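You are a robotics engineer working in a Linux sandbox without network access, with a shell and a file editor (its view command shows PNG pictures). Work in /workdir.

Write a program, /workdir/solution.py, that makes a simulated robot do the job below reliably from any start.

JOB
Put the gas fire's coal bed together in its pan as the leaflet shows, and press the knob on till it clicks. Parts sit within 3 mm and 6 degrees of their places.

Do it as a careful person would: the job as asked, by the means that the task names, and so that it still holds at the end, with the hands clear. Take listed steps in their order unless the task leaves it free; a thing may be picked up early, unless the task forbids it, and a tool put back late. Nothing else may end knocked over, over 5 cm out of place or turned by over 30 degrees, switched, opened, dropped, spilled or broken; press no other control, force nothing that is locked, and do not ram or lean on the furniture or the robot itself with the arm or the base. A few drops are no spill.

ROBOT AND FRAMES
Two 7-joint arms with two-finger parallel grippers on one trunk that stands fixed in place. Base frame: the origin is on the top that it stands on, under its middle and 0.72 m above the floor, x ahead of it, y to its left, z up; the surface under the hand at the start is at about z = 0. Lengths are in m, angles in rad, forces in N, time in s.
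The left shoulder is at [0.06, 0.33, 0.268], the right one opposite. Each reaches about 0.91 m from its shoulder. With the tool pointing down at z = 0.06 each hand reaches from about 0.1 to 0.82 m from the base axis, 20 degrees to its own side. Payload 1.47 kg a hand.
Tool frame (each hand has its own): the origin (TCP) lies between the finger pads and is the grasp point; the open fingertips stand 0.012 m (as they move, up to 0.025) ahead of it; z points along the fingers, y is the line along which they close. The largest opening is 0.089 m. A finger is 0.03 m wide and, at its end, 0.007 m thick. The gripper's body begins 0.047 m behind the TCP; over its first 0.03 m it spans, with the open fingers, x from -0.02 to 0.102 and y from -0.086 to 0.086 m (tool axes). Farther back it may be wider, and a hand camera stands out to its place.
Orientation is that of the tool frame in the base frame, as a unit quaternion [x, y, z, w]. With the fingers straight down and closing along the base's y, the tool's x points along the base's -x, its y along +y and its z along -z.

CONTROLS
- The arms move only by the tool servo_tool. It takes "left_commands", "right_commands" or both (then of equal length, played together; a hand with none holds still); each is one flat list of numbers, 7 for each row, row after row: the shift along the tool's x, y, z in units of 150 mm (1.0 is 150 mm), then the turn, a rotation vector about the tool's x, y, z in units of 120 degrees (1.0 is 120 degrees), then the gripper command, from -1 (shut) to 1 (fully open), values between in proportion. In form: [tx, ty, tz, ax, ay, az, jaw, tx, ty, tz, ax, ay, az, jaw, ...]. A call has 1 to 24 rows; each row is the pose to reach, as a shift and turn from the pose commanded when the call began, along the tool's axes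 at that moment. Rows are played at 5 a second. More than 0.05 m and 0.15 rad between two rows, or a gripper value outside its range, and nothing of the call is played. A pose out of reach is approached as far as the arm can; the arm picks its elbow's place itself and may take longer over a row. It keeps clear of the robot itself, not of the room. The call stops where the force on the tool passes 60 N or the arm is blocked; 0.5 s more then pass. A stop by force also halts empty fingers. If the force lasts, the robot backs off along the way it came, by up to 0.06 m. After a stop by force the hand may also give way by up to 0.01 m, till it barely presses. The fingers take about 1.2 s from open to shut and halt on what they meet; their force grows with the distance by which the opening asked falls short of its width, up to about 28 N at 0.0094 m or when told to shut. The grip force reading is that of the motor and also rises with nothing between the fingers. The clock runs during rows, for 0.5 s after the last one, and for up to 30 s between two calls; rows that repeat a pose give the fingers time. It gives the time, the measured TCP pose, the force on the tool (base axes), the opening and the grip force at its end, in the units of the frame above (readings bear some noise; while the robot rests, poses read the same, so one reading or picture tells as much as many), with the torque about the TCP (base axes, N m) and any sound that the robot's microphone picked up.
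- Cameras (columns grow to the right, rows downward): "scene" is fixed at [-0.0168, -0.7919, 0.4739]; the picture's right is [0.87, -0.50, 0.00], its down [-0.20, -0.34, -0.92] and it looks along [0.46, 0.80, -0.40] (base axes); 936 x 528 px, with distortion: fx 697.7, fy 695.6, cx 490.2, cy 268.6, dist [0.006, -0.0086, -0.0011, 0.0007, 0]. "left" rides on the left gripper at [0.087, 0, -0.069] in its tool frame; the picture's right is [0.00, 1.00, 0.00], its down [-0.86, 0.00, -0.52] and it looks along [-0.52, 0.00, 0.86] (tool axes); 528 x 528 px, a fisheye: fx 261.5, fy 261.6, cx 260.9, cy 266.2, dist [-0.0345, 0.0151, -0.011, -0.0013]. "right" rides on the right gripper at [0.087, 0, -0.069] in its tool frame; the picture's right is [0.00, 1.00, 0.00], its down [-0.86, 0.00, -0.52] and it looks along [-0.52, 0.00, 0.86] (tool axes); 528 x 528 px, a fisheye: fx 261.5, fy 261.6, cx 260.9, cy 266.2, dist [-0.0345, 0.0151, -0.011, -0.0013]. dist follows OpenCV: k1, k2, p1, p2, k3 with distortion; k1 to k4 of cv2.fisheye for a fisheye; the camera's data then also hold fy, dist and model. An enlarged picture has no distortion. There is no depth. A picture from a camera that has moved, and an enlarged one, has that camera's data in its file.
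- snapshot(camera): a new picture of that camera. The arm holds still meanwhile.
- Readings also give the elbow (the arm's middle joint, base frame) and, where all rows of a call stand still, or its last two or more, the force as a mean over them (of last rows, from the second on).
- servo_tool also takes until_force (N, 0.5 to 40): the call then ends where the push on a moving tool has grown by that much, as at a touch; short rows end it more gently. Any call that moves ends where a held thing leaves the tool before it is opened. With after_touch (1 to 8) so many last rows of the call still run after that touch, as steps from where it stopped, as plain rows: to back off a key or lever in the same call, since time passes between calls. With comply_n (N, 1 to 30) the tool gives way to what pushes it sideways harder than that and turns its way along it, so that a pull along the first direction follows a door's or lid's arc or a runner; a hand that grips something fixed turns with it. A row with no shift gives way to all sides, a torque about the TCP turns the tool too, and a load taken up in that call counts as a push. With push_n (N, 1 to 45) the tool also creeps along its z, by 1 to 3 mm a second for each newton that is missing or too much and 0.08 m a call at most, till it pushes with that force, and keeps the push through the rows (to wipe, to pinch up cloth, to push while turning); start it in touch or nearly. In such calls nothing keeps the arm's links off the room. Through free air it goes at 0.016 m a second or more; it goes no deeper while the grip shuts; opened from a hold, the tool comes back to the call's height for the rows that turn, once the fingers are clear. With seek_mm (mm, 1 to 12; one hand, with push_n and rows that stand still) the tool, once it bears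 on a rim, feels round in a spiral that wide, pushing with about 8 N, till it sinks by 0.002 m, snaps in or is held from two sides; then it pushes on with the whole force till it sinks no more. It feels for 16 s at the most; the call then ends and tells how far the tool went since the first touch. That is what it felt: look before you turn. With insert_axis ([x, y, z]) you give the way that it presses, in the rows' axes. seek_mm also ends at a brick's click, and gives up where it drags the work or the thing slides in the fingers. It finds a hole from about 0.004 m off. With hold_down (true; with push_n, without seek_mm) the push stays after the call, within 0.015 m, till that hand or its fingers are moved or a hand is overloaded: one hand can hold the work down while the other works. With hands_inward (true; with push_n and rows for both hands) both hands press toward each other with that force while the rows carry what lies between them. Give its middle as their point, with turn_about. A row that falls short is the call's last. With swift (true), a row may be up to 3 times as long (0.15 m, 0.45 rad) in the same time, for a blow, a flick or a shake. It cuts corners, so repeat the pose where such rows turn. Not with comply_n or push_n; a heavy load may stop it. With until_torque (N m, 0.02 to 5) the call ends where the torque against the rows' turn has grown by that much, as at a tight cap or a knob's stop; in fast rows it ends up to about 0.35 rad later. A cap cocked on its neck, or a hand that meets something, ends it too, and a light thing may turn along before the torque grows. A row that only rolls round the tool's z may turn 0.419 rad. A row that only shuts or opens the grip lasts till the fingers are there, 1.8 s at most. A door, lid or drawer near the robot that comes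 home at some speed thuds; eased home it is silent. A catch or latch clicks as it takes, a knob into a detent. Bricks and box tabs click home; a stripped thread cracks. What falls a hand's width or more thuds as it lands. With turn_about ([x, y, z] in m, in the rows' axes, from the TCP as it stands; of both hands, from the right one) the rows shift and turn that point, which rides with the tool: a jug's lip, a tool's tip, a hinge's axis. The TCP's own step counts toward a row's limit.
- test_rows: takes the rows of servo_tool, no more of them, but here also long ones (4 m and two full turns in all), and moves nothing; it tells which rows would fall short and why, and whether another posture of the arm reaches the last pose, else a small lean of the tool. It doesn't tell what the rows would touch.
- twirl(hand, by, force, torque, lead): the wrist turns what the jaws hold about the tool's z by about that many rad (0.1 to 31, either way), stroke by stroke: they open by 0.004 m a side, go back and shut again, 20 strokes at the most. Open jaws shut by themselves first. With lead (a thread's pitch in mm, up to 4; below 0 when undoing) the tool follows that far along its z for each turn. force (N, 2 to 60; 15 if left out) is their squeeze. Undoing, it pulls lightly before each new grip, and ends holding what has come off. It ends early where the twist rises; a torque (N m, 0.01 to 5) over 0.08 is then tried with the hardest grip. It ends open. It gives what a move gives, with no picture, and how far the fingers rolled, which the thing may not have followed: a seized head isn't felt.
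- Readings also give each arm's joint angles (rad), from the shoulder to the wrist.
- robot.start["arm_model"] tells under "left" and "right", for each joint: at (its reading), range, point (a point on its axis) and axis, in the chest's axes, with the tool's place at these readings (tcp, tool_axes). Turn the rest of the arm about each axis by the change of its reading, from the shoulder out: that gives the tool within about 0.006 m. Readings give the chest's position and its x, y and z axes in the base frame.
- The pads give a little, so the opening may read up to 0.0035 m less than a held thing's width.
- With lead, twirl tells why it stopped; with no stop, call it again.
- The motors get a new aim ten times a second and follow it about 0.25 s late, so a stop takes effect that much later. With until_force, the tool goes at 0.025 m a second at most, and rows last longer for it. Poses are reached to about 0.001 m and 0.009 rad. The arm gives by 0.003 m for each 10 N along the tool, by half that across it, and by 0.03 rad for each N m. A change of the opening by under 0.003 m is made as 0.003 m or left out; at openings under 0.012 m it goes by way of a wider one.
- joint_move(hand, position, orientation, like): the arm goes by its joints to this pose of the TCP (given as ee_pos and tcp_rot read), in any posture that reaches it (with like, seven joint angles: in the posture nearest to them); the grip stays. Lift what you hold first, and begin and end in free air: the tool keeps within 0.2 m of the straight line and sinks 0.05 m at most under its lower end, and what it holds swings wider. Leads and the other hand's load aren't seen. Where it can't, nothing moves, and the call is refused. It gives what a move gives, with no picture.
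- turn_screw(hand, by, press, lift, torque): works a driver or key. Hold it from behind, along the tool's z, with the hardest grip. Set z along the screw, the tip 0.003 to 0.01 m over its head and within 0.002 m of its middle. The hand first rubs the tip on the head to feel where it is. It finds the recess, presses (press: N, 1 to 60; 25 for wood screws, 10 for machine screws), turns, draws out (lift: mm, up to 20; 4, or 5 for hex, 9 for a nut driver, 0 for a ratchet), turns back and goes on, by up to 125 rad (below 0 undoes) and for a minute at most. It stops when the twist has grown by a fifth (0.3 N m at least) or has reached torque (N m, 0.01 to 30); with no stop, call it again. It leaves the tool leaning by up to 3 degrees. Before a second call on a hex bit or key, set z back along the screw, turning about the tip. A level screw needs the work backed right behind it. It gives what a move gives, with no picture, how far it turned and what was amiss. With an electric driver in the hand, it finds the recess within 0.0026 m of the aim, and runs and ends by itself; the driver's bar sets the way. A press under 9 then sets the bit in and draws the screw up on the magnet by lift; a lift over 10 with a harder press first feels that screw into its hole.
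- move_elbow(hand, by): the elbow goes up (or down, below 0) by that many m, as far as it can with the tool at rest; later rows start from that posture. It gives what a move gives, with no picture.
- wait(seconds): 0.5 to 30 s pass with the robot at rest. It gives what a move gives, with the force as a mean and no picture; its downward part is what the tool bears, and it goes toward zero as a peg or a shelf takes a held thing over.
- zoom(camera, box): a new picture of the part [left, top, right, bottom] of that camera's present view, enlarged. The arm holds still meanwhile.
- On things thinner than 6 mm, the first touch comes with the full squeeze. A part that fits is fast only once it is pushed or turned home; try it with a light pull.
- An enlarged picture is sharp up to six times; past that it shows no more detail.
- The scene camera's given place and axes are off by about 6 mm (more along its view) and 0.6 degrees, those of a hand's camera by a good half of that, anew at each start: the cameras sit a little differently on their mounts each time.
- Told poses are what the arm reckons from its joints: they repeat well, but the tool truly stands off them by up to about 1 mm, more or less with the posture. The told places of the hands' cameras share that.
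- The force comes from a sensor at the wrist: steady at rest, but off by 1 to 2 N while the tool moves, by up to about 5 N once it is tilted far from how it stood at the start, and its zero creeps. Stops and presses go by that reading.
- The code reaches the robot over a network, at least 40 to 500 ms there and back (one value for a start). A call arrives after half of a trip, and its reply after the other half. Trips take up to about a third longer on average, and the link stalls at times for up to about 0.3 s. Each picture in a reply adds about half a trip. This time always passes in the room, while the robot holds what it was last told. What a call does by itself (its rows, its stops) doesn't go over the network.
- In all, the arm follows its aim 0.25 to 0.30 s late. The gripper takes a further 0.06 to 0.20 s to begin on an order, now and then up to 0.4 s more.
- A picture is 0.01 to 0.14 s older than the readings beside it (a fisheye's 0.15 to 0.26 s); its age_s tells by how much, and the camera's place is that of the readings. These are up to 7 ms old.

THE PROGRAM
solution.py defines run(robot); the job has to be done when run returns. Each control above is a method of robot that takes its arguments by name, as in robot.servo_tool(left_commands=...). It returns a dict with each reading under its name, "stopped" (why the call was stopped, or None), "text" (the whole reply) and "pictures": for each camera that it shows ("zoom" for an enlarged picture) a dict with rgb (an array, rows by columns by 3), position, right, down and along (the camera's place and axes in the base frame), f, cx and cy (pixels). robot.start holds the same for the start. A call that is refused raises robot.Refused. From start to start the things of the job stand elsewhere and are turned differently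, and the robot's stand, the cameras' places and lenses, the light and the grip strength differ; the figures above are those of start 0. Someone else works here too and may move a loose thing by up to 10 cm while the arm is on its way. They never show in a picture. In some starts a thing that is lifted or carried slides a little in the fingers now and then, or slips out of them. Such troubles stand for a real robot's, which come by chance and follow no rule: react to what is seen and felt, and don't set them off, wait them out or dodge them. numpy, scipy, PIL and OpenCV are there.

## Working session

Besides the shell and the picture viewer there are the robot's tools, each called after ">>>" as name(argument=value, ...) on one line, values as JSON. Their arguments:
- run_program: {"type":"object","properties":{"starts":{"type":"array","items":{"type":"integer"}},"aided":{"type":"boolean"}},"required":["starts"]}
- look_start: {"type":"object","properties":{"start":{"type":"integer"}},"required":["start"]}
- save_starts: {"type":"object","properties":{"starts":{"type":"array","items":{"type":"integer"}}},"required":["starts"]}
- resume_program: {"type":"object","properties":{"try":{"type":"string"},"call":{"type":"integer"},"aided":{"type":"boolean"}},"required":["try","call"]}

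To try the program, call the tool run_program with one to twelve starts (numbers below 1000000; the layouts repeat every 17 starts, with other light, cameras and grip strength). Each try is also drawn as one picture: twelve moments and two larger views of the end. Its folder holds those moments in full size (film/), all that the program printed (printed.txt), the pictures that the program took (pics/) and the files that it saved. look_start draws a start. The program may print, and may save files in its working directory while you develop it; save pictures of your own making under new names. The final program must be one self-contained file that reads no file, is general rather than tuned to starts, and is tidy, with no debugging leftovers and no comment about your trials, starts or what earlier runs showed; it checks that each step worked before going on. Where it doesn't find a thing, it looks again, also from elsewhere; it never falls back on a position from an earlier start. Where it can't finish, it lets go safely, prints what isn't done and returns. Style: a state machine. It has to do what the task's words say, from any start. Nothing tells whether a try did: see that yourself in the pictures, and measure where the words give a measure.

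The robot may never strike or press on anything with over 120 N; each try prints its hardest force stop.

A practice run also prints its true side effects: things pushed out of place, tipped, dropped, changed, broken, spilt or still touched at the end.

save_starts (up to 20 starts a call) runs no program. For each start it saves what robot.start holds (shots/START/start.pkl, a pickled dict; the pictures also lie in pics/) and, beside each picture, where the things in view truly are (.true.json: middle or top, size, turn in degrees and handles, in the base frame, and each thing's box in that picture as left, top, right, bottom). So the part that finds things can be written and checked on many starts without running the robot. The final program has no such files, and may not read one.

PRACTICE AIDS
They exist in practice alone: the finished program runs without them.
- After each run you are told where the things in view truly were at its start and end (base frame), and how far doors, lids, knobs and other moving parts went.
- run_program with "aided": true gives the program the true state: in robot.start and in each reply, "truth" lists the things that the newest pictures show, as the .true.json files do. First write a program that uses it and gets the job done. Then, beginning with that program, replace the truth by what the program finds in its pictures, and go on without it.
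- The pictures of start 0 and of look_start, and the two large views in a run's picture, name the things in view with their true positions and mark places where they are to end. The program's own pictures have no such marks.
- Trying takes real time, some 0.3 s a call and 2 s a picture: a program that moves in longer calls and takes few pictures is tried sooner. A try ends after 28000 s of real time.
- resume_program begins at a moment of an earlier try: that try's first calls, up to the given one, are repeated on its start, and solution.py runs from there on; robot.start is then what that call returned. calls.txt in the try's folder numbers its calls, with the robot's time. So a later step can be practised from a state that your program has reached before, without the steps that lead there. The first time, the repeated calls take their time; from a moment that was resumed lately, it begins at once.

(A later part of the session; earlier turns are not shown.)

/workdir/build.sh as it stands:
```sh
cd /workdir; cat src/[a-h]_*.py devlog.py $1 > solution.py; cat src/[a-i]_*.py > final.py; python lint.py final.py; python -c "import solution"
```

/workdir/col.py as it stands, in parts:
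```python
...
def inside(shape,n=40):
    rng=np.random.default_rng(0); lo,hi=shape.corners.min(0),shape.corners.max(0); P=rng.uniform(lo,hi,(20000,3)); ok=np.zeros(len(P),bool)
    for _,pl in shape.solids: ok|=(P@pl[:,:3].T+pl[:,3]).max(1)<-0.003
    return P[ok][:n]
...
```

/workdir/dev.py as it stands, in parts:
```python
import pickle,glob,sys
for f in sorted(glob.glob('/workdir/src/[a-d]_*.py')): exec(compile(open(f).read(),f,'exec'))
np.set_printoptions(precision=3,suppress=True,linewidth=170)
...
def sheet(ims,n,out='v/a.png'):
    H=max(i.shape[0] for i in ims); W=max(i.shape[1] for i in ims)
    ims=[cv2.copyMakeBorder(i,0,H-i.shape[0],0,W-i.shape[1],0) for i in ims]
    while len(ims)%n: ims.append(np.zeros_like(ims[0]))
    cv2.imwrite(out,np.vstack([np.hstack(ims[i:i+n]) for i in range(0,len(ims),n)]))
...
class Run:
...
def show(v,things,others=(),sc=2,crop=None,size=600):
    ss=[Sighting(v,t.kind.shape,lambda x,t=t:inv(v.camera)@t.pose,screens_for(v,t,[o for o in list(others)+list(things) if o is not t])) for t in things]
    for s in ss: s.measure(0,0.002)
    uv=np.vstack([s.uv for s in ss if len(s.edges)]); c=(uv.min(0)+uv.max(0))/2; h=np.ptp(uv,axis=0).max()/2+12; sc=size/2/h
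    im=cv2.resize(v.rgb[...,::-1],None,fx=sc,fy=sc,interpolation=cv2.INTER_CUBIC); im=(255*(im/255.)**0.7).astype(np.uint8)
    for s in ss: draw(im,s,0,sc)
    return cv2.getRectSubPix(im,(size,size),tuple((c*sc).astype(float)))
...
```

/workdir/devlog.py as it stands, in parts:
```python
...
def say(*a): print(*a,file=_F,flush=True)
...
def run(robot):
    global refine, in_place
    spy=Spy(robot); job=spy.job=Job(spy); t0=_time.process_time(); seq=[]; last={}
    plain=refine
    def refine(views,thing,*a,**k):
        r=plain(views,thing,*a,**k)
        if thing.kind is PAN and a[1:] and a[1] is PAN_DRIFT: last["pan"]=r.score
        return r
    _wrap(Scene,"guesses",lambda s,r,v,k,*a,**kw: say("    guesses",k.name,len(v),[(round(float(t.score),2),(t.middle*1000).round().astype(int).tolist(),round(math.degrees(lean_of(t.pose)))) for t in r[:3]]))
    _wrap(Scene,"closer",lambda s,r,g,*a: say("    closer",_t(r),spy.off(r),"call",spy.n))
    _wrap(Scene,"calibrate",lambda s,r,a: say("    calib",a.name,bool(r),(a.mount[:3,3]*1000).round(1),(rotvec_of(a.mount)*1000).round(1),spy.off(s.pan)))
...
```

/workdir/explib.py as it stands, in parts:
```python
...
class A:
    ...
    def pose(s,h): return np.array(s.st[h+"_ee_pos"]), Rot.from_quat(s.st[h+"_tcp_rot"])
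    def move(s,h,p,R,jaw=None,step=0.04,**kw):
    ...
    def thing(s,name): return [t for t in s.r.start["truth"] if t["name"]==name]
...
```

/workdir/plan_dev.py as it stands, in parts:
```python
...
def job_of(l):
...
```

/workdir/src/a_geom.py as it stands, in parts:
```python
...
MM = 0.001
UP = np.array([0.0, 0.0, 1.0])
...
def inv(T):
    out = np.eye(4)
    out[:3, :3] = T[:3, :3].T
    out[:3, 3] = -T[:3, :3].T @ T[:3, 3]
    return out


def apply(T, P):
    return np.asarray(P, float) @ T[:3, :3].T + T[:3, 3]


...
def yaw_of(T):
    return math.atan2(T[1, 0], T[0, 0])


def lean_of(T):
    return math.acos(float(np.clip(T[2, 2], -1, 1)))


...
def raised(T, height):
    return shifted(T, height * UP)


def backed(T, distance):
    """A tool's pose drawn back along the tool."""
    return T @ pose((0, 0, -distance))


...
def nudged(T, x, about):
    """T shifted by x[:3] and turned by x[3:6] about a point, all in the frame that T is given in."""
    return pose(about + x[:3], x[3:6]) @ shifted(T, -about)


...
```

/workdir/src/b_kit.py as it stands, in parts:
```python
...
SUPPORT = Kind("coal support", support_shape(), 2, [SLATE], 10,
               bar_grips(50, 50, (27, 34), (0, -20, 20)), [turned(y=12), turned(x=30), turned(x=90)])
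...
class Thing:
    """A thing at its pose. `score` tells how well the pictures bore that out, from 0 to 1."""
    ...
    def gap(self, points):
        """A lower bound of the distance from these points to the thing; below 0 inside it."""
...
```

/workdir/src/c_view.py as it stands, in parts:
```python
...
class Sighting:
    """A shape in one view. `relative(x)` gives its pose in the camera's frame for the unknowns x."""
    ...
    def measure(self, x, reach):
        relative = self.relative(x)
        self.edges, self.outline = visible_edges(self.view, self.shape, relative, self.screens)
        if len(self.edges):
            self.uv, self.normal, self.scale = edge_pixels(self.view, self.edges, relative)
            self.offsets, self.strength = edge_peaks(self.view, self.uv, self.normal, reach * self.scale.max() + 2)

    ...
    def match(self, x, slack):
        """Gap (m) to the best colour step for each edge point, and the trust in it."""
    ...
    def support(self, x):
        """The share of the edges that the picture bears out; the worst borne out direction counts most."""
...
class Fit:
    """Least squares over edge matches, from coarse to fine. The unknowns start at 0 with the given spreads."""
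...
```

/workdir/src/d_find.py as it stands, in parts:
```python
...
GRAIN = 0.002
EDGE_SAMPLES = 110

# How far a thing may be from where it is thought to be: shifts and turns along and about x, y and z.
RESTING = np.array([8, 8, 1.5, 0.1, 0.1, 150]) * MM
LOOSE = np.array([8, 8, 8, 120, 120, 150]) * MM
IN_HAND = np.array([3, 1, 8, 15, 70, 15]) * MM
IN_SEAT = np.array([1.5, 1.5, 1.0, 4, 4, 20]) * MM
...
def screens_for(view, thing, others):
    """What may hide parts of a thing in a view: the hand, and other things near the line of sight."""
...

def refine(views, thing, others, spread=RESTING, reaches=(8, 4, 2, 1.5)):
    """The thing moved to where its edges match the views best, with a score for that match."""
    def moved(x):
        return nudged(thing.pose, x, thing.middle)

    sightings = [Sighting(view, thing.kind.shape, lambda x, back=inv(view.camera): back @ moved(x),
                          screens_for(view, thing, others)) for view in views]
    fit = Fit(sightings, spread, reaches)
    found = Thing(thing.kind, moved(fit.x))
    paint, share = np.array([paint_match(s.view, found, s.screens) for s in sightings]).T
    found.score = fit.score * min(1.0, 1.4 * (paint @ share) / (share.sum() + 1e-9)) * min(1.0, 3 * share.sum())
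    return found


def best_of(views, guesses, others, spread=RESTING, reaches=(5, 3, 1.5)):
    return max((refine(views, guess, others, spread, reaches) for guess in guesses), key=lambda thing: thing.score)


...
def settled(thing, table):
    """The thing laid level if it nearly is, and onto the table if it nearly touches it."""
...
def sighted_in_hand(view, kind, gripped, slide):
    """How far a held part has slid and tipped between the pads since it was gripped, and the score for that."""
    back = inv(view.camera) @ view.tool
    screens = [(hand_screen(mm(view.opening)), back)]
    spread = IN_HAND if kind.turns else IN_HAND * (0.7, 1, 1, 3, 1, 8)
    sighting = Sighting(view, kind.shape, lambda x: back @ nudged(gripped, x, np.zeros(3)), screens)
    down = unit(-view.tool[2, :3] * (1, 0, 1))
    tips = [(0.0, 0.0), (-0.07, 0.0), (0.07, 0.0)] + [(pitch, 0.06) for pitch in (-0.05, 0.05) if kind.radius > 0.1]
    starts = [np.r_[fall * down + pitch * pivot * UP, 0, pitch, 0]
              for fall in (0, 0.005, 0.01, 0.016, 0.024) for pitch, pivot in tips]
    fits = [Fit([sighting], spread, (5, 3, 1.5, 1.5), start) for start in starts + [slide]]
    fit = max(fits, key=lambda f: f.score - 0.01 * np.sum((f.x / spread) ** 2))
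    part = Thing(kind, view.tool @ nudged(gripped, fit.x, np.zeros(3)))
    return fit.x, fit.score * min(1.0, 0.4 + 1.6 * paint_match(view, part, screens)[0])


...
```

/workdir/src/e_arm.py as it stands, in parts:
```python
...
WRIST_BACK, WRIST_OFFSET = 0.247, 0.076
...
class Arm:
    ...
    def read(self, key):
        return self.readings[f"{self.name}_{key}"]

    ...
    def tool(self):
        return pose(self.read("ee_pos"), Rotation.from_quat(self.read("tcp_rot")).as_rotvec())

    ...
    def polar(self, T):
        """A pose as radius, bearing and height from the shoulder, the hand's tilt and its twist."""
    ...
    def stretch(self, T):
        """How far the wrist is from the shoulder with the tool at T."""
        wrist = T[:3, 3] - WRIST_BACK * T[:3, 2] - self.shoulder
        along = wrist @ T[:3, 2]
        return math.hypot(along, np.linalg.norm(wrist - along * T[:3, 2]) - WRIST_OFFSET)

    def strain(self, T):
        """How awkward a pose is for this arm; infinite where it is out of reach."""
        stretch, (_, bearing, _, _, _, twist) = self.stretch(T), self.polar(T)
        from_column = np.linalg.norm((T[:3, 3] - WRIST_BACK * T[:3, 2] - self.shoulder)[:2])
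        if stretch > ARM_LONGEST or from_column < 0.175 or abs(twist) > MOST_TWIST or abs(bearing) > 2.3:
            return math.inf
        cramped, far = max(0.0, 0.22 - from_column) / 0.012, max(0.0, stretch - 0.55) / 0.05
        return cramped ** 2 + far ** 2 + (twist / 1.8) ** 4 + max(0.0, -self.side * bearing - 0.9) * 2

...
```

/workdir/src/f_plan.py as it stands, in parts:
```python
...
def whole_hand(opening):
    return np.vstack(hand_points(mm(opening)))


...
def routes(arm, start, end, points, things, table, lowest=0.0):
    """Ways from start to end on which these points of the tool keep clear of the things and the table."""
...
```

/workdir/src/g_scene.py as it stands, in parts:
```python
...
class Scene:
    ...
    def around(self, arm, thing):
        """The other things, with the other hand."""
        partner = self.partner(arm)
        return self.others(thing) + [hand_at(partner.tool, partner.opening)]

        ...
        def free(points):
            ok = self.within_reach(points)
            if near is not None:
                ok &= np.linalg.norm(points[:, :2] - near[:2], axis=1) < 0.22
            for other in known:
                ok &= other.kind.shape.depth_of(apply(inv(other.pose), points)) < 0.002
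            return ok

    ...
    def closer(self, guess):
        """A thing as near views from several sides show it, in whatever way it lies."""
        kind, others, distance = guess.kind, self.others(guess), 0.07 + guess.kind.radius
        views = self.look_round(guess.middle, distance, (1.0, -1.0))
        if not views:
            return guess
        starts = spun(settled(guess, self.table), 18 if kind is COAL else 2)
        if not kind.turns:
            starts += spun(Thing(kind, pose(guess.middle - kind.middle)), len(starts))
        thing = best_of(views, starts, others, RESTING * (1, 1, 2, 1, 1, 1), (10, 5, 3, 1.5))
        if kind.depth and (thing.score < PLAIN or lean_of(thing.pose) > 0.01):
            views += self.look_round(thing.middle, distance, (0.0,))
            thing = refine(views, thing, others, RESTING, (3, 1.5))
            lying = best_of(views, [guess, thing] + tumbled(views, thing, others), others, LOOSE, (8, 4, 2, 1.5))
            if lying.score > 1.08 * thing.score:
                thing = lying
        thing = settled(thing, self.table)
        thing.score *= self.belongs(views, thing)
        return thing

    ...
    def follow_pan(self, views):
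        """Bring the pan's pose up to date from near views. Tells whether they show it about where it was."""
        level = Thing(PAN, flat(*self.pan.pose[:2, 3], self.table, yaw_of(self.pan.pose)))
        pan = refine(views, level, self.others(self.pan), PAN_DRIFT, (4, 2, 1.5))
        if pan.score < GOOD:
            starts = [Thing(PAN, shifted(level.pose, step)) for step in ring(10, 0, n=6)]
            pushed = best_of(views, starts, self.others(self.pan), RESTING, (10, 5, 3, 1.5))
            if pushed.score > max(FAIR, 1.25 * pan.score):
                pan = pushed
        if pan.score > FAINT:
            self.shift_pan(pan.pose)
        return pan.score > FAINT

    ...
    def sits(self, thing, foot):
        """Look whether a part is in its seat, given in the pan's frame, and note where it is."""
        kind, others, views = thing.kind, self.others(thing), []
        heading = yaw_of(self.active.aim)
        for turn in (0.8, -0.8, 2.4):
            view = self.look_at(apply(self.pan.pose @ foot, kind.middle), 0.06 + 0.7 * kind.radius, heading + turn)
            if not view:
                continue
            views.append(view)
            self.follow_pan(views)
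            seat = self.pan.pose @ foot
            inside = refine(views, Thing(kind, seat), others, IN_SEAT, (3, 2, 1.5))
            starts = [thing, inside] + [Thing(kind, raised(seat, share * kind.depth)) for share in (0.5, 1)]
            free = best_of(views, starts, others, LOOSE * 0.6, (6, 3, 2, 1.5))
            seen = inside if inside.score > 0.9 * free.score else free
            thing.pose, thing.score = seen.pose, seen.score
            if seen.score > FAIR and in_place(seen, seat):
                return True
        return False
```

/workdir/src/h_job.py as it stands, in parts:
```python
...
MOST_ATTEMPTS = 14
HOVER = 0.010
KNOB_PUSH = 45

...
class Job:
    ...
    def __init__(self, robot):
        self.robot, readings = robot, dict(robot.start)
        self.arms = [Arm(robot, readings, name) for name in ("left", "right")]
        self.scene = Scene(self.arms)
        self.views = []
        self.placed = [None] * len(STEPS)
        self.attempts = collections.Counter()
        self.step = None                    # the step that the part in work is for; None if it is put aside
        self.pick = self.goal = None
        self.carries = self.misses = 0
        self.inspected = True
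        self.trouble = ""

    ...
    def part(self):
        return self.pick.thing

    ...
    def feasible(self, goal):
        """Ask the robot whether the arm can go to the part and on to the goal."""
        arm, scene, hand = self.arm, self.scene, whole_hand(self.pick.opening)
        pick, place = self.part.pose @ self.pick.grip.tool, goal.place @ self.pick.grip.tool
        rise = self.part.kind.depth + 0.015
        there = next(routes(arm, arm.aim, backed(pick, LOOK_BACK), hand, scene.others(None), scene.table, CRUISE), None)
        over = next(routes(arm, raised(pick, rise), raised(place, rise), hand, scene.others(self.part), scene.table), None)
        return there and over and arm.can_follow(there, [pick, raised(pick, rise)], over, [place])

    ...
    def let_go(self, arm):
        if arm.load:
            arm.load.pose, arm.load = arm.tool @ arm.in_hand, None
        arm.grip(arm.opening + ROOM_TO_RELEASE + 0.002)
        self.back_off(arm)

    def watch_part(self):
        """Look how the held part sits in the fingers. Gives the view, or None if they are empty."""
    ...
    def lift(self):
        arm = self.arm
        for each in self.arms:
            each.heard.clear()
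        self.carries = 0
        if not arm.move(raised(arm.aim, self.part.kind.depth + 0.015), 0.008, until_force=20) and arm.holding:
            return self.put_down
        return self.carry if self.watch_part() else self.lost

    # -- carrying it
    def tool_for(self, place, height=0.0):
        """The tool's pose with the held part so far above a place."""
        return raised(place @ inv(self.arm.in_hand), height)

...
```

```bash
cd /workdir && cat > ed.py <<'EOF'
def edit(name,*pairs):
    import glob
    p=glob.glob('/workdir/src/'+name+'_*.py')[0] if len(name)==1 else '/workdir/'+name
    s=open(p).read()
    for a,b in zip(pairs[::2],pairs[1::2]):
        if s.count(a)!=1: print('!! count',s.count(a),'in',p,':',a[:70]); continue
        s=s.replace(a,b)
    open(p,'w').write(s)
EOF
python - <<'EOF'
from ed import edit
edit('d',
'''def refine(views, thing, others, spread=RESTING, reaches=(8, 4, 2, 1.5)):
    """The thing moved to where its edges match the views best, with a score for that match."""''',
'''def refine(views, thing, others, spread=RESTING, reaches=(8, 4, 2, 1.5), by_paint=1.0):
    """The thing moved to where its edges match the views best. Its colour counts `by_paint` in its score."""''',
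'''    found.score = fit.score * min(1.0, 1.4 * (paint @ share) / (share.sum() + 1e-9)) * min(1.0, 3 * share.sum())
''','''    painted = min(1.0, 1.4 * (paint @ share) / (share.sum() + 1e-9)) * min(1.0, 3 * share.sum())
    found.score = fit.score * (1 - by_paint * (1 - painted))
''',
'''def best_of(views, guesses, others, spread=RESTING, reaches=(5, 3, 1.5)):
    return max((refine(views, guess, others, spread, reaches) for guess in guesses), key=lambda thing: thing.score)
''','''def best_of(views, guesses, others, spread=RESTING, reaches=(5, 3, 1.5), by_paint=0.6):
    fits = (refine(views, guess, others, spread, reaches, by_paint) for guess in guesses)
    return max(fits, key=lambda thing: thing.score)


def holes_seen(views, support, others):
    """How much more of the support's holes the views bear out than they would on a blank face."""
    total = 0.0
    for view in views:
        sighting = Sighting(view, SUPPORT.shape, lambda x, v=view: inv(v.camera) @ support.pose,
                            screens_for(view, support, others))
        sighting.measure(None, 2 * MM)
        if len(sighting.edges):
            trust = sighting.match(None, 1.2 * MM)[1]
            total += (trust[sighting.edges[:, 12] > 0] - BLANK).sum()
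    return total


def rolled_right(views, thing, others):
    """The support is square across, so only its holes tell which of its faces is which."""
    if thing.kind is not SUPPORT:
        return thing
    rolls = [Thing(SUPPORT, thing.pose @ nudged(pose(), np.r_[0, 0, 0, turn, 0, 0], SUPPORT.middle), thing.score)
             for turn in np.radians(range(0, 360, 90))]
    return max(rolls, key=lambda roll: holes_seen(views, roll, others) + roll.pose[2, 2])
''',
'''EDGE_SAMPLES = 110
''','''EDGE_SAMPLES = 110
BLANK = 0.3
''',
'''    tips = [(0.0, 0.0), (-0.07, 0.0), (0.07, 0.0)] + [(pitch, 0.06) for pitch in (-0.05, 0.05) if kind.radius > 0.1]
    starts = [np.r_[fall * down + pitch * pivot * UP, 0, pitch, 0]
              for fall in (0, 0.005, 0.01, 0.016, 0.024) for pitch, pivot in tips]
    fits = [Fit([sighting], spread, (5, 3, 1.5, 1.5), start) for start in starts + [slide]]
    fit = max(fits, key=lambda f: f.score - 0.01 * np.sum((f.x / spread) ** 2))
''','''    fits = [Fit([sighting], spread, (5, 3, 1.5, 1.5), slide)]
    for pitches in ((0.0, -0.06, 0.06), np.arange(-0.6, 0.61, 0.08)):
        fits += [Fit([sighting], spread, (5, 3, 1.5, 1.5), np.r_[fall * down + pitch * pivot * UP, 0, pitch, 0])
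                 for fall in (0, 0.005, 0.01, 0.016, 0.024) for pitch in pitches
                 for pivot in ((0.0, 0.06) if 0 < abs(pitch) < 0.1 and kind.radius > 0.1 else (0.0,))]
        fit = max(fits, key=lambda f: f.score - 0.02 * np.linalg.norm(f.x / spread))
        if fit.score > 0.72:
            break
''',
'IN_HAND = np.array([3, 1, 8, 15, 70, 15]) * MM','IN_HAND = np.array([3, 1, 9, 15, 110, 15]) * MM')
edit('g',
'''        thing = settled(thing, self.table)
        thing.score *=''','''        thing = settled(rolled_right(views, thing, others), self.table)
        thing.score *=''',
'''PAN_DRIFT, (4, 2, 1.5))''','''PAN_DRIFT, (4, 2, 1.5), 0.0)''',
'''RESTING, (10, 5, 3, 1.5))
            if pushed''','''RESTING, (10, 5, 3, 1.5), 0.0)
            if pushed''',
'''            seen = inside if inside.score > 0.9 * free.score else free
''','''            seen = rolled_right(views, inside if inside.score > 0.9 * free.score else free, others)
''')
edit('e',
'''    def strain(self, T):
        """How awkward a pose is for this arm; infinite where it is out of reach."""
        stretch, (_, bearing, _, _, _, twist) = self.stretch(T), self.polar(T)
        from_column = np.linalg.norm((T[:3, 3] - WRIST_BACK * T[:3, 2] - self.shoulder)[:2])
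''','''    def from_column(self, T):
        """How far the wrist is from the arm's column with the tool at T."""
        return np.linalg.norm((backed(T, WRIST_BACK)[:3, 3] - self.shoulder)[:2])

    def lifted(self, T, height):
        """The pose after a lift from T: straight up, or along the tool where the shoulder is in the wrist's way."""
        return raised(T, height) if self.from_column(T) > 0.23 else backed(T, height / -T[2, 2])

    def strain(self, T):
        """How awkward a pose is for this arm; infinite where it is out of reach."""
        stretch, from_column, (_, bearing, _, _, _, twist) = self.stretch(T), self.from_column(T), self.polar(T)
''')
edit('h',
'''        rise = self.part.kind.depth + 0.015
''','''        rise = self.part.kind.depth + LIFT
        lifted = arm.lifted(pick, rise)
''',
'routes(arm, raised(pick, rise), raised','routes(arm, lifted, raised',
'[pick, raised(pick, rise)]','[pick, lifted]',
'HOVER = 0.010\n','LIFT, HOVER, MOST_SLIDE = 0.015, 0.010, 0.008\n',
'''        self.carries = 0
        if not arm.move(raised(arm.aim, self.part.kind.depth + 0.015), 0.008, until_force=20) and arm.holding:
            return self.put_down
        return self.carry if self.watch_part() else self.lost
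''','''        self.origin, self.carries = self.part.pose, 0
        if not arm.move(arm.lifted(arm.aim, self.part.kind.depth + LIFT), 0.008, until_force=20) and arm.holding:
            return self.put_down
        if not self.watch_part():
            return self.lost
        return self.carry if arm.slide[2] < MOST_SLIDE else self.put_back

    def put_back(self):
        """The part has slid toward the fingertips: put it back to take it anew, if it goes back to its place."""
        arm = self.arm
        arm.move(self.tool_for(self.origin, -0.008), 0.002, until_force=4)
        if arm.holding and arm.tool[2, 3] - self.tool_for(self.origin)[2, 3] > 0.005:
            return self.retreat
        self.let_go(arm)
        return self.locate
''',
'self.pick = self.goal = None','self.pick = self.goal = self.origin = None')
edit('devlog.py','''    global refine, in_place
''','''    global refine, holes_seen
    hs=holes_seen
    def holes_seen(v,t,o):
        r=hs(v,t,o); say("      holes %.1f lean %.0f views %d"%(r,math.degrees(lean_of(t.pose)),len(v))); return r
''')
EOF
sh build.sh
```

```text
(no output)
```

>>> run_program(starts=[118,124,115,120], aided=true)

```text
start 118: the program ran to its end; ended at 849 s after 558 calls; force stops 0; side effects: none; picture: runs/019_start118/film.png
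truly, at the start (base frame, m): burner pan middle [0.38, 0.289, 0.02], turned -97.0 degrees; burner plaque middle [0.28, 0.535, 0.004], turned -4.0 degrees; coal support middle [0.304, 0.664, 0.016], turned 35.0 degrees; moulded coal middle [0.497, 0.058, 0.013], turned -83.0 degrees; moulded coal middle [0.501, -0.008, 0.013], turned 2.0 degrees; moulded coal middle [0.506, -0.098, 0.013], turned 81.0 degrees; side cheek middle [0.209, -0.028, 0.049], turned -120.0 degrees; side cheek middle [0.179, -0.08, 0.049], turned -120.0 degrees; brass fret middle [0.379, -0.07, 0.036], turned -90.0 degrees; valve knob middle [0.217, 0.306, 0.002], turned -140.0 degrees; fret stand middle [0.379, -0.07, 0.002], turned -90.0 degrees; gas fire leaflet middle [0.624, 0.332, 0.124], turned -90.0 degrees; cheek rack middle [0.194, -0.054, 0.002], turned -120.0 degrees; short pine tree middle [0.472, 0.871, 0.067], turned -90.0 degrees
truly, at the end (base frame, m): burner pan middle [0.38, 0.289, 0.02], turned -97.0 degrees; burner plaque middle [0.359, 0.261, 0.028], turned -97.0 degrees; coal support middle [0.418, 0.254, 0.04], turned -97.0 degrees; moulded coal middle [0.417, 0.255, 0.079], turned -97.0 degrees; moulded coal middle [0.425, 0.318, 0.079], turned -97.0 degrees; moulded coal middle [0.41, 0.19, 0.079], turned -97.0 degrees; side cheek middle [0.407, 0.378, 0.059], turned -97.0 degrees; side cheek middle [0.378, 0.136, 0.059], turned -97.0 degrees; brass fret middle [0.311, 0.267, 0.046], turned -97.0 degrees; valve knob middle [0.352, 0.441, 0.046], turned -13.0 degrees; cedar slat middle [0.323, -0.584, 0.068], turned -90.0 degrees; cedar slat middle [0.368, -0.584, 0.068], turned -90.0 degrees; cedar slat middle [0.413, -0.584, 0.068], turned -90.0 degrees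; cedar slat middle [0.458, -0.584, 0.068], turned -90.0 degrees; slat rack middle [0.413, -0.584, 0.005], turned -90.0 degrees; cedar slat middle [0.503, -0.584, 0.068], turned -90.0 degrees
The coal bed is laid and the knob has clicked on.

start 124: the program ran to its end; ended at 811 s after 476 calls; force stops 0; side effects: none; picture: runs/019_start124/film.png
truly, at the start (base frame, m): burner pan middle [0.426, -0.137, 0.02], turned -89.0 degrees; burner plaque middle [0.312, 0.112, 0.004], turned -9.0 degrees; coal support middle [0.253, 0.221, 0.016], turned -22.0 degrees; moulded coal middle [0.536, -0.374, 0.012], turned -83.0 degrees; moulded coal middle [0.465, -0.432, 0.012], turned -6.0 degrees; moulded coal middle [0.484, -0.534, 0.012], turned 27.0 degrees; side cheek middle [0.226, -0.52, 0.049], turned -86.0 degrees; side cheek middle [0.231, -0.58, 0.049], turned -86.0 degrees; brass fret middle [0.366, -0.482, 0.035], turned -96.0 degrees; valve knob middle [0.219, 0.0, 0.002], turned -167.0 degrees; cheek rack middle [0.228, -0.55, 0.002], turned -86.0 degrees; gas fire leaflet middle [0.647, -0.104, 0.123], turned -94.0 degrees; cedar slat middle [0.27, -0.994, 0.067], turned -94.0 degrees; cedar slat middle [0.315, -0.997, 0.067], turned -94.0 degrees; fret stand middle [0.366, -0.482, 0.002], turned -96.0 degrees; cedar slat middle [0.36, -1.0, 0.067], turned -94.0 degrees
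truly, at the end (base frame, m): burner pan middle [0.427, -0.135, 0.02], turned -91.0 degrees; burner plaque middle [0.409, -0.165, 0.028], turned -91.0 degrees; coal support middle [0.469, -0.166, 0.04], turned -91.0 degrees; moulded coal middle [0.468, -0.166, 0.078], turned -92.0 degrees; moulded coal middle [0.469, -0.101, 0.078], turned -89.0 degrees; moulded coal middle [0.468, -0.23, 0.078], turned -91.0 degrees; side cheek middle [0.444, -0.044, 0.059], turned -91.0 degrees; side cheek middle [0.441, -0.287, 0.059], turned -90.0 degrees; brass fret middle [0.361, -0.165, 0.045], turned 89.0 degrees; valve knob middle [0.383, 0.013, 0.046], turned -180.0 degrees; cheek rack middle [0.228, -0.55, 0.002], turned -86.0 degrees; fretwork beam middle [0.382, 0.542, 0.021], turned -94.0 degrees; verandah post middle [0.447, 0.538, 0.07], turned -94.0 degrees; verandah post middle [0.443, 0.468, 0.07], turned -94.0 degrees; fret stand middle [0.365, -0.482, 0.002], turned -96.0 degrees; post rack middle [0.457, 0.537, 0.004], turned -94.0 degrees
The coal bed is laid and the knob has clicked on.

start 115: the program ran to its end; ended at 1334 s after 726 calls; force stops 0; side effects: none; picture: runs/019_start115/film.png
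truly, at the start (base frame, m): burner pan middle [0.347, 0.287, 0.019], turned -85.0 degrees; burner plaque middle [0.258, 0.529, 0.003], turned 3.0 degrees; coal support middle [0.358, 0.668, 0.015], turned 5.0 degrees; moulded coal middle [0.545, 0.064, 0.011], turned -105.0 degrees; moulded coal middle [0.564, -0.014, 0.011], turned -30.0 degrees; moulded coal middle [0.537, -0.112, 0.011], turned 91.0 degrees; side cheek middle [0.15, -0.052, 0.048], turned -55.0 degrees; side cheek middle [0.184, -0.101, 0.048], turned -55.0 degrees; brass fret middle [0.412, -0.059, 0.035], turned -86.0 degrees; valve knob middle [0.155, 0.34, 0.001], turned -180.0 degrees; fret stand middle [0.412, -0.059, 0.001], turned -86.0 degrees; verandah post middle [0.368, 0.888, 0.069], turned -88.0 degrees; short pine tree middle [0.444, 0.877, 0.066], turned -88.0 degrees; verandah post middle [0.365, 0.958, 0.069], turned -88.0 degrees; gas fire leaflet middle [0.576, 0.358, 0.123], turned -89.0 degrees; cheek rack middle [0.167, -0.077, 0.001], turned -55.0 degrees
truly, at the end (base frame, m): burner pan middle [0.347, 0.287, 0.019], turned -85.0 degrees; burner plaque middle [0.331, 0.256, 0.027], turned -85.0 degrees; coal support middle [0.392, 0.26, 0.039], turned -85.0 degrees; moulded coal middle [0.391, 0.261, 0.077], turned -84.0 degrees; moulded coal middle [0.386, 0.324, 0.077], turned -85.0 degrees; moulded coal middle [0.398, 0.196, 0.077], turned -83.0 degrees; side cheek middle [0.377, 0.137, 0.058], turned -85.0 degrees; side cheek middle [0.354, 0.379, 0.058], turned -85.0 degrees; brass fret middle [0.283, 0.251, 0.045], turned -85.0 degrees; valve knob middle [0.288, 0.43, 0.045], turned -156.0 degrees; cedar slat middle [0.356, -0.583, 0.067], turned -88.0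 degrees; cedar slat middle [0.401, -0.581, 0.067], turned -88.0 degrees; cedar slat middle [0.446, -0.58, 0.067], turned -88.0 degrees; cedar slat middle [0.491, -0.578, 0.067], turned -88.0 degrees; slat rack middle [0.446, -0.58, 0.004], turned -88.0 degrees; cedar slat middle [0.536, -0.576, 0.067], turned -88.0 degrees
The coal bed is laid and the knob has clicked on.

start 120: the program ran to its end; ended at 862 s after 482 calls; force stops 0; side effects: none; picture: runs/019_start120/film.png
truly, at the start (base frame, m): burner pan middle [0.394, 0.24, 0.021], turned -96.0 degrees; burner plaque middle [0.462, 0.488, 0.005], turned -4.0 degrees; coal support middle [0.416, 0.583, 0.017], turned -17.0 degrees; moulded coal middle [0.486, -0.014, 0.013], turned -101.0 degrees; moulded coal middle [0.464, -0.09, 0.013], turned -9.0 degrees; moulded coal middle [0.474, -0.184, 0.013], turned 65.0 degrees; side cheek middle [0.161, -0.084, 0.05], turned -122.0 degrees; side cheek middle [0.129, -0.135, 0.05], turned -122.0 degrees; brass fret middle [0.387, -0.089, 0.036], turned -100.0 degrees; valve knob middle [0.197, 0.348, 0.003], turned 150.0 degrees; fret stand middle [0.387, -0.089, 0.003], turned -100.0 degrees; gas fire leaflet middle [0.66, 0.131, 0.124], turned -100.0 degrees; cheek rack middle [0.145, -0.11, 0.003], turned -122.0 degrees
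truly, at the end (base frame, m): burner pan middle [0.394, 0.24, 0.021], turned -96.0 degrees; burner plaque middle [0.373, 0.213, 0.029], turned -96.0 degrees; coal support middle [0.433, 0.206, 0.041], turned -96.0 degrees; moulded coal middle [0.432, 0.207, 0.079], turned -96.0 degrees; moulded coal middle [0.44, 0.271, 0.079], turned -94.0 degrees; moulded coal middle [0.427, 0.142, 0.079], turned -93.0 degrees; side cheek middle [0.419, 0.33, 0.06], turned -96.0 degrees; side cheek middle [0.395, 0.087, 0.06], turned -96.0 degrees; brass fret middle [0.325, 0.217, 0.046], turned -96.0 degrees; valve knob middle [0.364, 0.392, 0.047], turned 159.0 degrees; cedar slat middle [0.237, -0.618, 0.069], turned -99.0 degrees; cedar slat middle [0.281, -0.625, 0.069], turned -99.0 degrees; cedar slat middle [0.326, -0.632, 0.069], turned -99.0 degrees; cedar slat middle [0.37, -0.639, 0.069], turned -99.0 degrees; cedar slat middle [0.415, -0.646, 0.069], turned -99.0 degrees; slat rack middle [0.326, -0.632, 0.006], turned -99.0 degrees
The coal bed is laid and the knob has clicked on.
```

```bash
cd /workdir && python rep.py 019 | cut -c1-200 | awk '/^==/{n=0} n++<30'; grep -h "holes" runs/019*/dev.txt | awk '{printf "%s/%s ", $2,$4; if(NR%4==0) print "v"$6}' | head -30
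```

```text
== 019_start115 END ok calls 726 pics 154 t 1334 cpu 156  {'grasp': 16, 'insert': 12, 'look_again': 1, 'locate': 7, 'set_down': 2, 'press': 1}
   lift burner plaque | held 0.53 slid [2.8 0.6 2.5] [-0.1 1.1 -0.2] err [-79.6 -4.5 -1.5] tilt 1/0 dyaw -0
   align burner plaque | held 0.68 slid [ 2.8 -0.3 30.8] [ 0. -0.8 0.2] err [ -6.5 81.1 -29. ] tilt 2/1 dyaw -0
   align burner plaque | held 0.67 slid [ 0.8 -0.3 30.6] [ 0.2 -0.8 0. ] err [ -7.8 81.3 -30.9] tilt 0/1 dyaw -1
   check burner plaque | sits False burner plaque 0.82 [-6.4 -0.4 3.5] 5.9 deg err [-7.3 86.3 -5.4] tilt 6/5 dyaw -0
   locate burner plaque | closer burner plaque 0.79 at [331. 262. 31.] lean 6 err [-7.5 86.4 -4.2] tilt 6/5 dyaw -0 call 163
   lift burner plaque | held 0.78 slid [ 2.9 -0.2 29.7] [ 0.1 -3.6 -0.3] err [ -7.1 84.5 -37.5] tilt 4/5 dyaw -0
   locate burner plaque | closer burner plaque 0.74 at [330. 270. 31.] lean 5 err [-8.9 86.6 -4.3] tilt 5/5 dyaw -1 call 192
   lift burner plaque | held 0.75 slid [-2. -0.5 33. ] [ 0.1 1.2 -0.6] err [ -7.6 84.2 -38.2] tilt 6/4 dyaw 0
   locate burner plaque | closer burner plaque 0.76 at [330. 264. 27.] lean 6 err [-7.8 78.3 -7.8] tilt 6/4 dyaw 0 call 220
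   lift burner plaque | held 0.76 slid [-0.6 -0.2 29.5] [ 0. -2.5 -0.4] err [ -6.4 76.8 -37.3] tilt 5/4 dyaw 0
   locate burner plaque | closer burner plaque 0.56 at [332. 271. 32.] lean 7 err [-12.6 83.1 -5.3] tilt 7/0 dyaw -2 call 249
   lift burner plaque | held 0.68 slid [-1.2 0.1 -6.9] [ 0. -7.6 -0.6] err [-13.1 90.1 2.7] tilt 2/2 dyaw 0
   carry burner plaque | GOAL table 54.8 yaw 85 tilt 0
   set_down burner plaq | held 0.55 slid [ 1.6 0.5 -3.9] [-0.1 -4.1 -0.4] err [-85.5 -0. -5.3] tilt 4/2 dyaw -0
   locate burner plaque | closer burner plaque 0.43 at [342. 559. 3.] lean 4 err [-87.7 0.3 -0.4] tilt 4/0 dyaw 0 call 281
   locate burner plaque | TRUTH [([0.43, 0.559, 0.003], [0.2, 0.038, 0.026], -1.0, 0)]
   look_again burner pl | HUNT burner plaque burner plaque 0.85 at [431. 558. 2.] lean 0 err [ 1.2 -0.6 -1.1] tilt 0/0 dyaw 0
   carry burner plaque | travel failed left [ 0.43 0.56 0.05 -0.14 -0.22 -0.57] [ 0.28 -0.25 0.09 -0.24 -0.09 -1.22] call 314
   carry burner plaque | travel failed left [ 0.43 0.56 0.05 -0.14 -0.22 -0.57] [ 0.28 -0.29 0.09 0.23 0.1 1.95] call 316
   carry burner plaque | travel failed left [ 0.43 0.56 0.05 -0.14 -0.22 -0.57] [ 0.34 0.75 0.06 -0.17 -0.19 -0.75] call 318
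   carry burner plaque | travel failed left [ 0.43 0.56 0.05 -0.14 -0.22 -0.57] [ 0.36 0.7 0.06 -0.16 -0.2 -0.7 ] call 320
   carry burner plaque | travel failed left [ 0.43 0.56 0.05 -0.14 -0.22 -0.57] [ 0.38 0.64 0.06 -0.03 -0.25 -0.12] call 322
   carry burner plaque | travel failed left [ 0.43 0.56 0.05 -0.14 -0.22 -0.57] [ 0.36 0.69 0.06 -0.04 -0.25 -0.17] call 324
   carry burner plaque | GOAL table 55.0 yaw 30 tilt 0
   put_down burner plaq | STOPPED call 327 stopped in row 7 (left hand): the force on the tool changed by as much as was asked; the commanded p
   carry burner plaque | travel failed left [ 0.43 0.56 0.06 -0.14 -0.22 -0.57] [ 0.28 -0.26 0.09 -0.24 -0.09 -1.22] call 358
   carry burner plaque | travel failed left [ 0.43 0.56 0.06 -0.14 -0.22 -0.57] [ 0.28 -0.29 0.09 0.24 0.09 1.95] call 360
   carry burner plaque | GOAL table 53.7 yaw 85 tilt 0
   align brass fret | held 0.77 slid [-1.3 -0.2 3.8] [0.1 1.5 0. ] err [ 0.5 0.3 -4.7] tilt 2/0 dyaw -0
== 019_start118 END ok calls 558 pics 118 t 849 cpu 101  {'grasp': 10, 'insert': 10, 'lost': 1, 'look_again': 1, 'press': 1}
   take_stock call 66 | closer cheek rack 0.58 at [193. -53. 1.] lean 0 err [-1.3 1.4 -0.7] tilt 0/0 dyaw 0 call 74
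   carry coal support | STOPPED call 228 stopped in row 5 (left hand): the held thing left the tool; the commanded pose is now the measured o
   carry coal support | travel failed left [ 0.41 0.81 0.14 0.01 -0. -0.47] [ 0.36 -0.21 0.11 -0. -0. -1.47] call 228
   carry coal support | not held 0.0
   lost coal support | TRUTH [([0.301, 0.674, 0.016], [0.2, 0.05, 0.05], 32.0, 0)]
   look_again coal supp | HUNT coal support coal support 0.88 at [301. 673. 15.] lean 0 err [-0.2 -1.5 -0.7] tilt 0/0 dyaw 1
== 019_start120 END ok calls 482 pics 97 t 862 cpu 100  {'grasp': 9, 'insert': 12, 'press': 1}
   insert coal support | -> release miss 3
== 019_start124 END ok calls 476 pics 96 t 810 cpu 94  {'grasp': 9, 'insert': 10, 'press': 1}
   take_stock call 66 | closer fret stand 0.58 at [ 366. -482. 1.] lean 0 err [ 0.1 0.3 -1.3] tilt 0/0 dyaw 0 call 87
9.1/0 0.0/90 0.0/180 0.0/90 v1
0.0/1 0.0/90 0.0/179 0.0/90 v1
25.3/0 0.0/90 0.0/180 0.0/90 v2
0.0/90 0.0/180 0.0/90 33.7/0 v3
9.8/0 0.0/90 0.0/180 0.0/90 v1
0.0/1 0.0/89 0.0/179 0.0/91 v1
13.3/0 0.0/90 0.0/180 0.0/90 v1
0.0/2 0.0/92 0.0/178 0.0/88 v1
11.2/0 0.0/90 0.0/180 0.0/90 v1
0.0/0 0.0/90 0.0/180 0.0/90 v1
```

View /workdir/runs/019_start124/film.png

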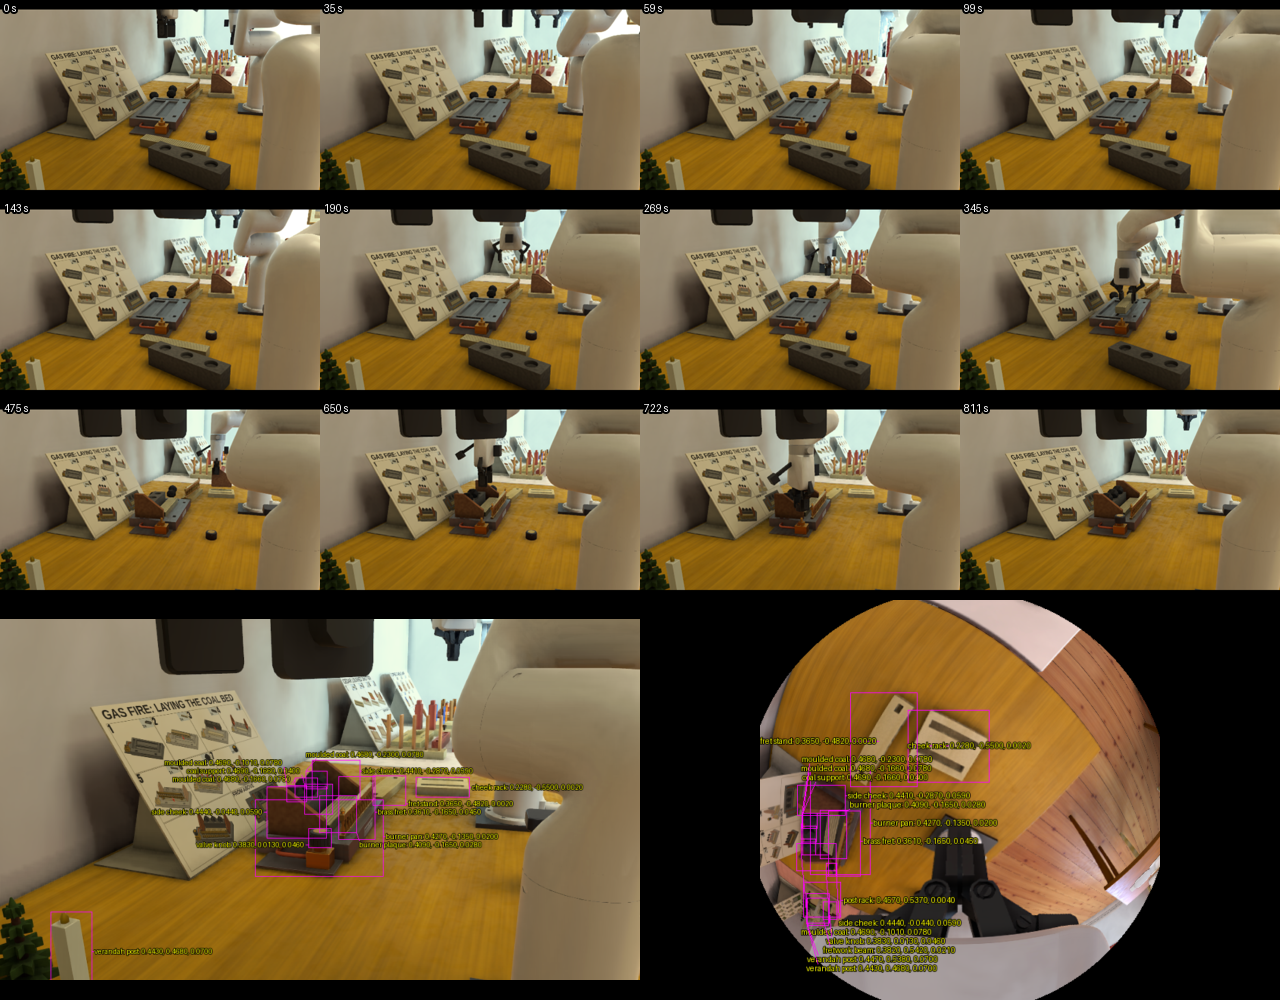

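```bash
cd /workdir && sed -n '/^CHOSE burner/,$p' runs/019_start115/dev.txt | head -8 | cut -c1-170; grep -n -B8 -A3 -m1 "travel failed" runs/019_start115/dev.txt | cut -c1-200; grep -n "    pan " runs/019_start124/dev.txt | wc -l; cat > t18.py <<'EOF'
from plan_dev import *
R=Run('019_start124')
last=None
for l in R.log:
    p=[t for t in l['truth'] if t['name']=='burner pan']
    if p and (p[0]['centre'],p[0]['yaw'])!=last: last=(p[0]['centre'],p[0]['yaw']); print(l['n'],l['tag'],last)
R=Run('019_start115'); ims=[]
for i,l in enumerate(R.log):
    if 'plaque' in l['tag'] and len(ims)<8:
        job,sc,cur=job_of(R.log[i+1]); R.arms={a.name:a for a in job.arms}; v=R.view(l)
        im=show(v,[cur],size=400); cv2.putText(im,l['tag'][:8],(5,15),0,0.5,(0,255,255)); ims.append(im)
sheet(ims,4)
EOF
python t18.py
```

```text
CHOSE burner plaque left step 0 cost 0.0 lean 0 width 0.038 open 0.058
approach burner plaque call 113 t 274 cpu 79
    recheck True err [ 0.2 -0.2 -1.1] tilt 0/0 dyaw -0
grasp burner plaque call 118 t 295 cpu 79
    recheck True err [-79.9  -8.4  -1.1] tilt 0/0 dyaw 0
lift burner plaque call 123 t 304 cpu 79
    held 0.53 slid [2.8 0.6 2.5] [-0.1  1.1 -0.2] err [-79.6  -4.5  -1.5] tilt 1/0 dyaw -0
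carry burner plaque call 126 t 309 cpu 80
102-CHOSE burner plaque left step 0 cost 1.6 lean 15 width 0.038 open 0.058
103-approach burner plaque call 302 t 607 cpu 100
104-    recheck True err [-0.  -0.3 -1.1] tilt 0/0 dyaw 0
105-grasp burner plaque call 306 t 613 cpu 100
106-    recheck True err [-0.6 -0.2 -1.1] tilt 0/0 dyaw 0
107-lift burner plaque call 311 t 623 cpu 100
108-    held 0.90 slid [-1.2  0.3 -0.4] [-0.1  0.5  0.1] err [-1.4 -0.1 -1.8] tilt 1/0 dyaw 0
109-carry burner plaque call 314 t 627 cpu 101
110:      travel failed left [ 0.43  0.56  0.05 -0.14 -0.22 -0.57] [ 0.28 -0.25  0.09 -0.24 -0.09 -1.22] call 314
111-    held 0.90 slid [-1.2  0.3 -0.4] [-0.1  0.5  0.1] err [-1.4 -0.1 -1.8] tilt 1/0 dyaw 0
112-      travel failed left [ 0.43  0.56  0.05 -0.14 -0.22 -0.57] [ 0.28 -0.29  0.09  0.23  0.1   1.95] call 316
113-    held 0.90 slid [-1.2  0.3 -0.4] [-0.1  0.4  0.1] err [-1.4 -0.1 -1.8] tilt 0/0 dyaw 0
38
12 find_pan ([0.426, -0.137, 0.02], -89.0)
177 check burner plaque ([0.427, -0.137, 0.02], -89.0)
206 check coal support ([0.427, -0.138, 0.02], -89.0)
437 inspect ([0.427, -0.135, 0.02], -91.0)
```

View /workdir/v/a.png

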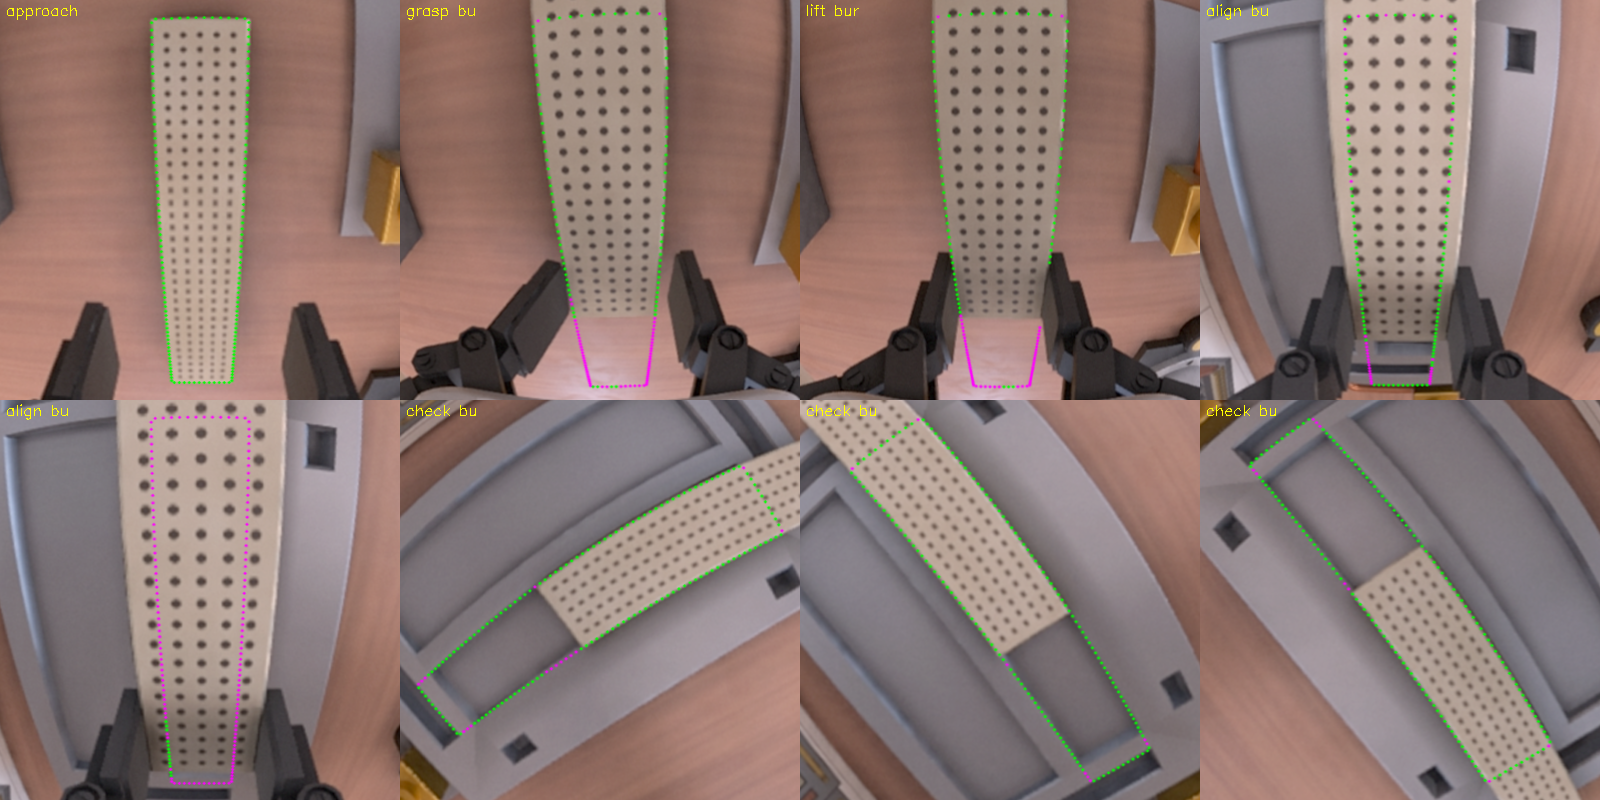

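```bash
cd /workdir && cat > t19.py <<'EOF'
from plan_dev import *
L=pickle.load(open('runs/019_start115/log.pkl','rb')); l=[x for x in L if x['n']==316][0]
job,sc,cur=job_of(l); arm=job.arms[0]; arm.load=cur; arm.order=0
pts=np.vstack([whole_hand(arm.opening),Thing(cur.kind,arm.in_hand).surface]); P=apply(arm.tool,pts)
for t in sc.around(arm,cur): print(t.kind.name,round(t.gap(P),4),t.middle,round(math.degrees(yaw_of(t.pose))))
EOF
python t19.py; grep -A8 "^press" runs/019_start124/dev.txt | cut -c1-200
```

```text
burner pan 0.0705 [0.346 0.286 0.018] -85
leaflet -0.008 [0.575 0.357 0.123] -89
cheek rack 0.3982 [ 0.167 -0.077 -0.   ] -55
fret stand 0.4452 [ 0.411 -0.06  -0.   ] 94
coal support 0.0397 [0.358 0.667 0.013] 5
side cheek 0.4174 [ 0.184 -0.102  0.046] -55
side cheek 0.4148 [ 0.149 -0.053  0.046] -55
brass fret 0.4296 [ 0.411 -0.059  0.032] 94
moulded coal 0.5896 [ 0.537 -0.113  0.01 ] 91
moulded coal 0.3532 [ 0.564 -0.015  0.01 ] -31
moulded coal 0.3475 [0.544 0.063 0.01 ] -106
valve knob 0.1924 [ 0.154  0.34  -0.   ] 74
column 0.1765 [0.06  0.33  0.155] 0
column 0.7633 [ 0.06  -0.33   0.155] 0
mast 0.4473 [0.   0.   0.35] 0
hand 0.7378 [ 0.238 -0.606  0.483] -57
press valve knob call 427 t 740 cpu 92
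      HEARD snap call 432
inspect call 433 t 753 cpu 92
    pan True 0.67 err [ 0.1  0.3 -0.1] tilt 0/0 dyaw 1
    pan True 0.66 err [-1.2  0.4 -1.1] tilt 0/0 dyaw 1
    sits True burner plaque 0.97 [-0.2 -0.3 -0.5] 0.0 deg err [-0.6  0.1 -1.3] tilt 0/0 dyaw 1
    pan True 0.67 err [-0.   0.  -0.7] tilt 0/0 dyaw 1
      holes 0.0 lean 0 views 1
      holes 0.0 lean 90 views 1
```

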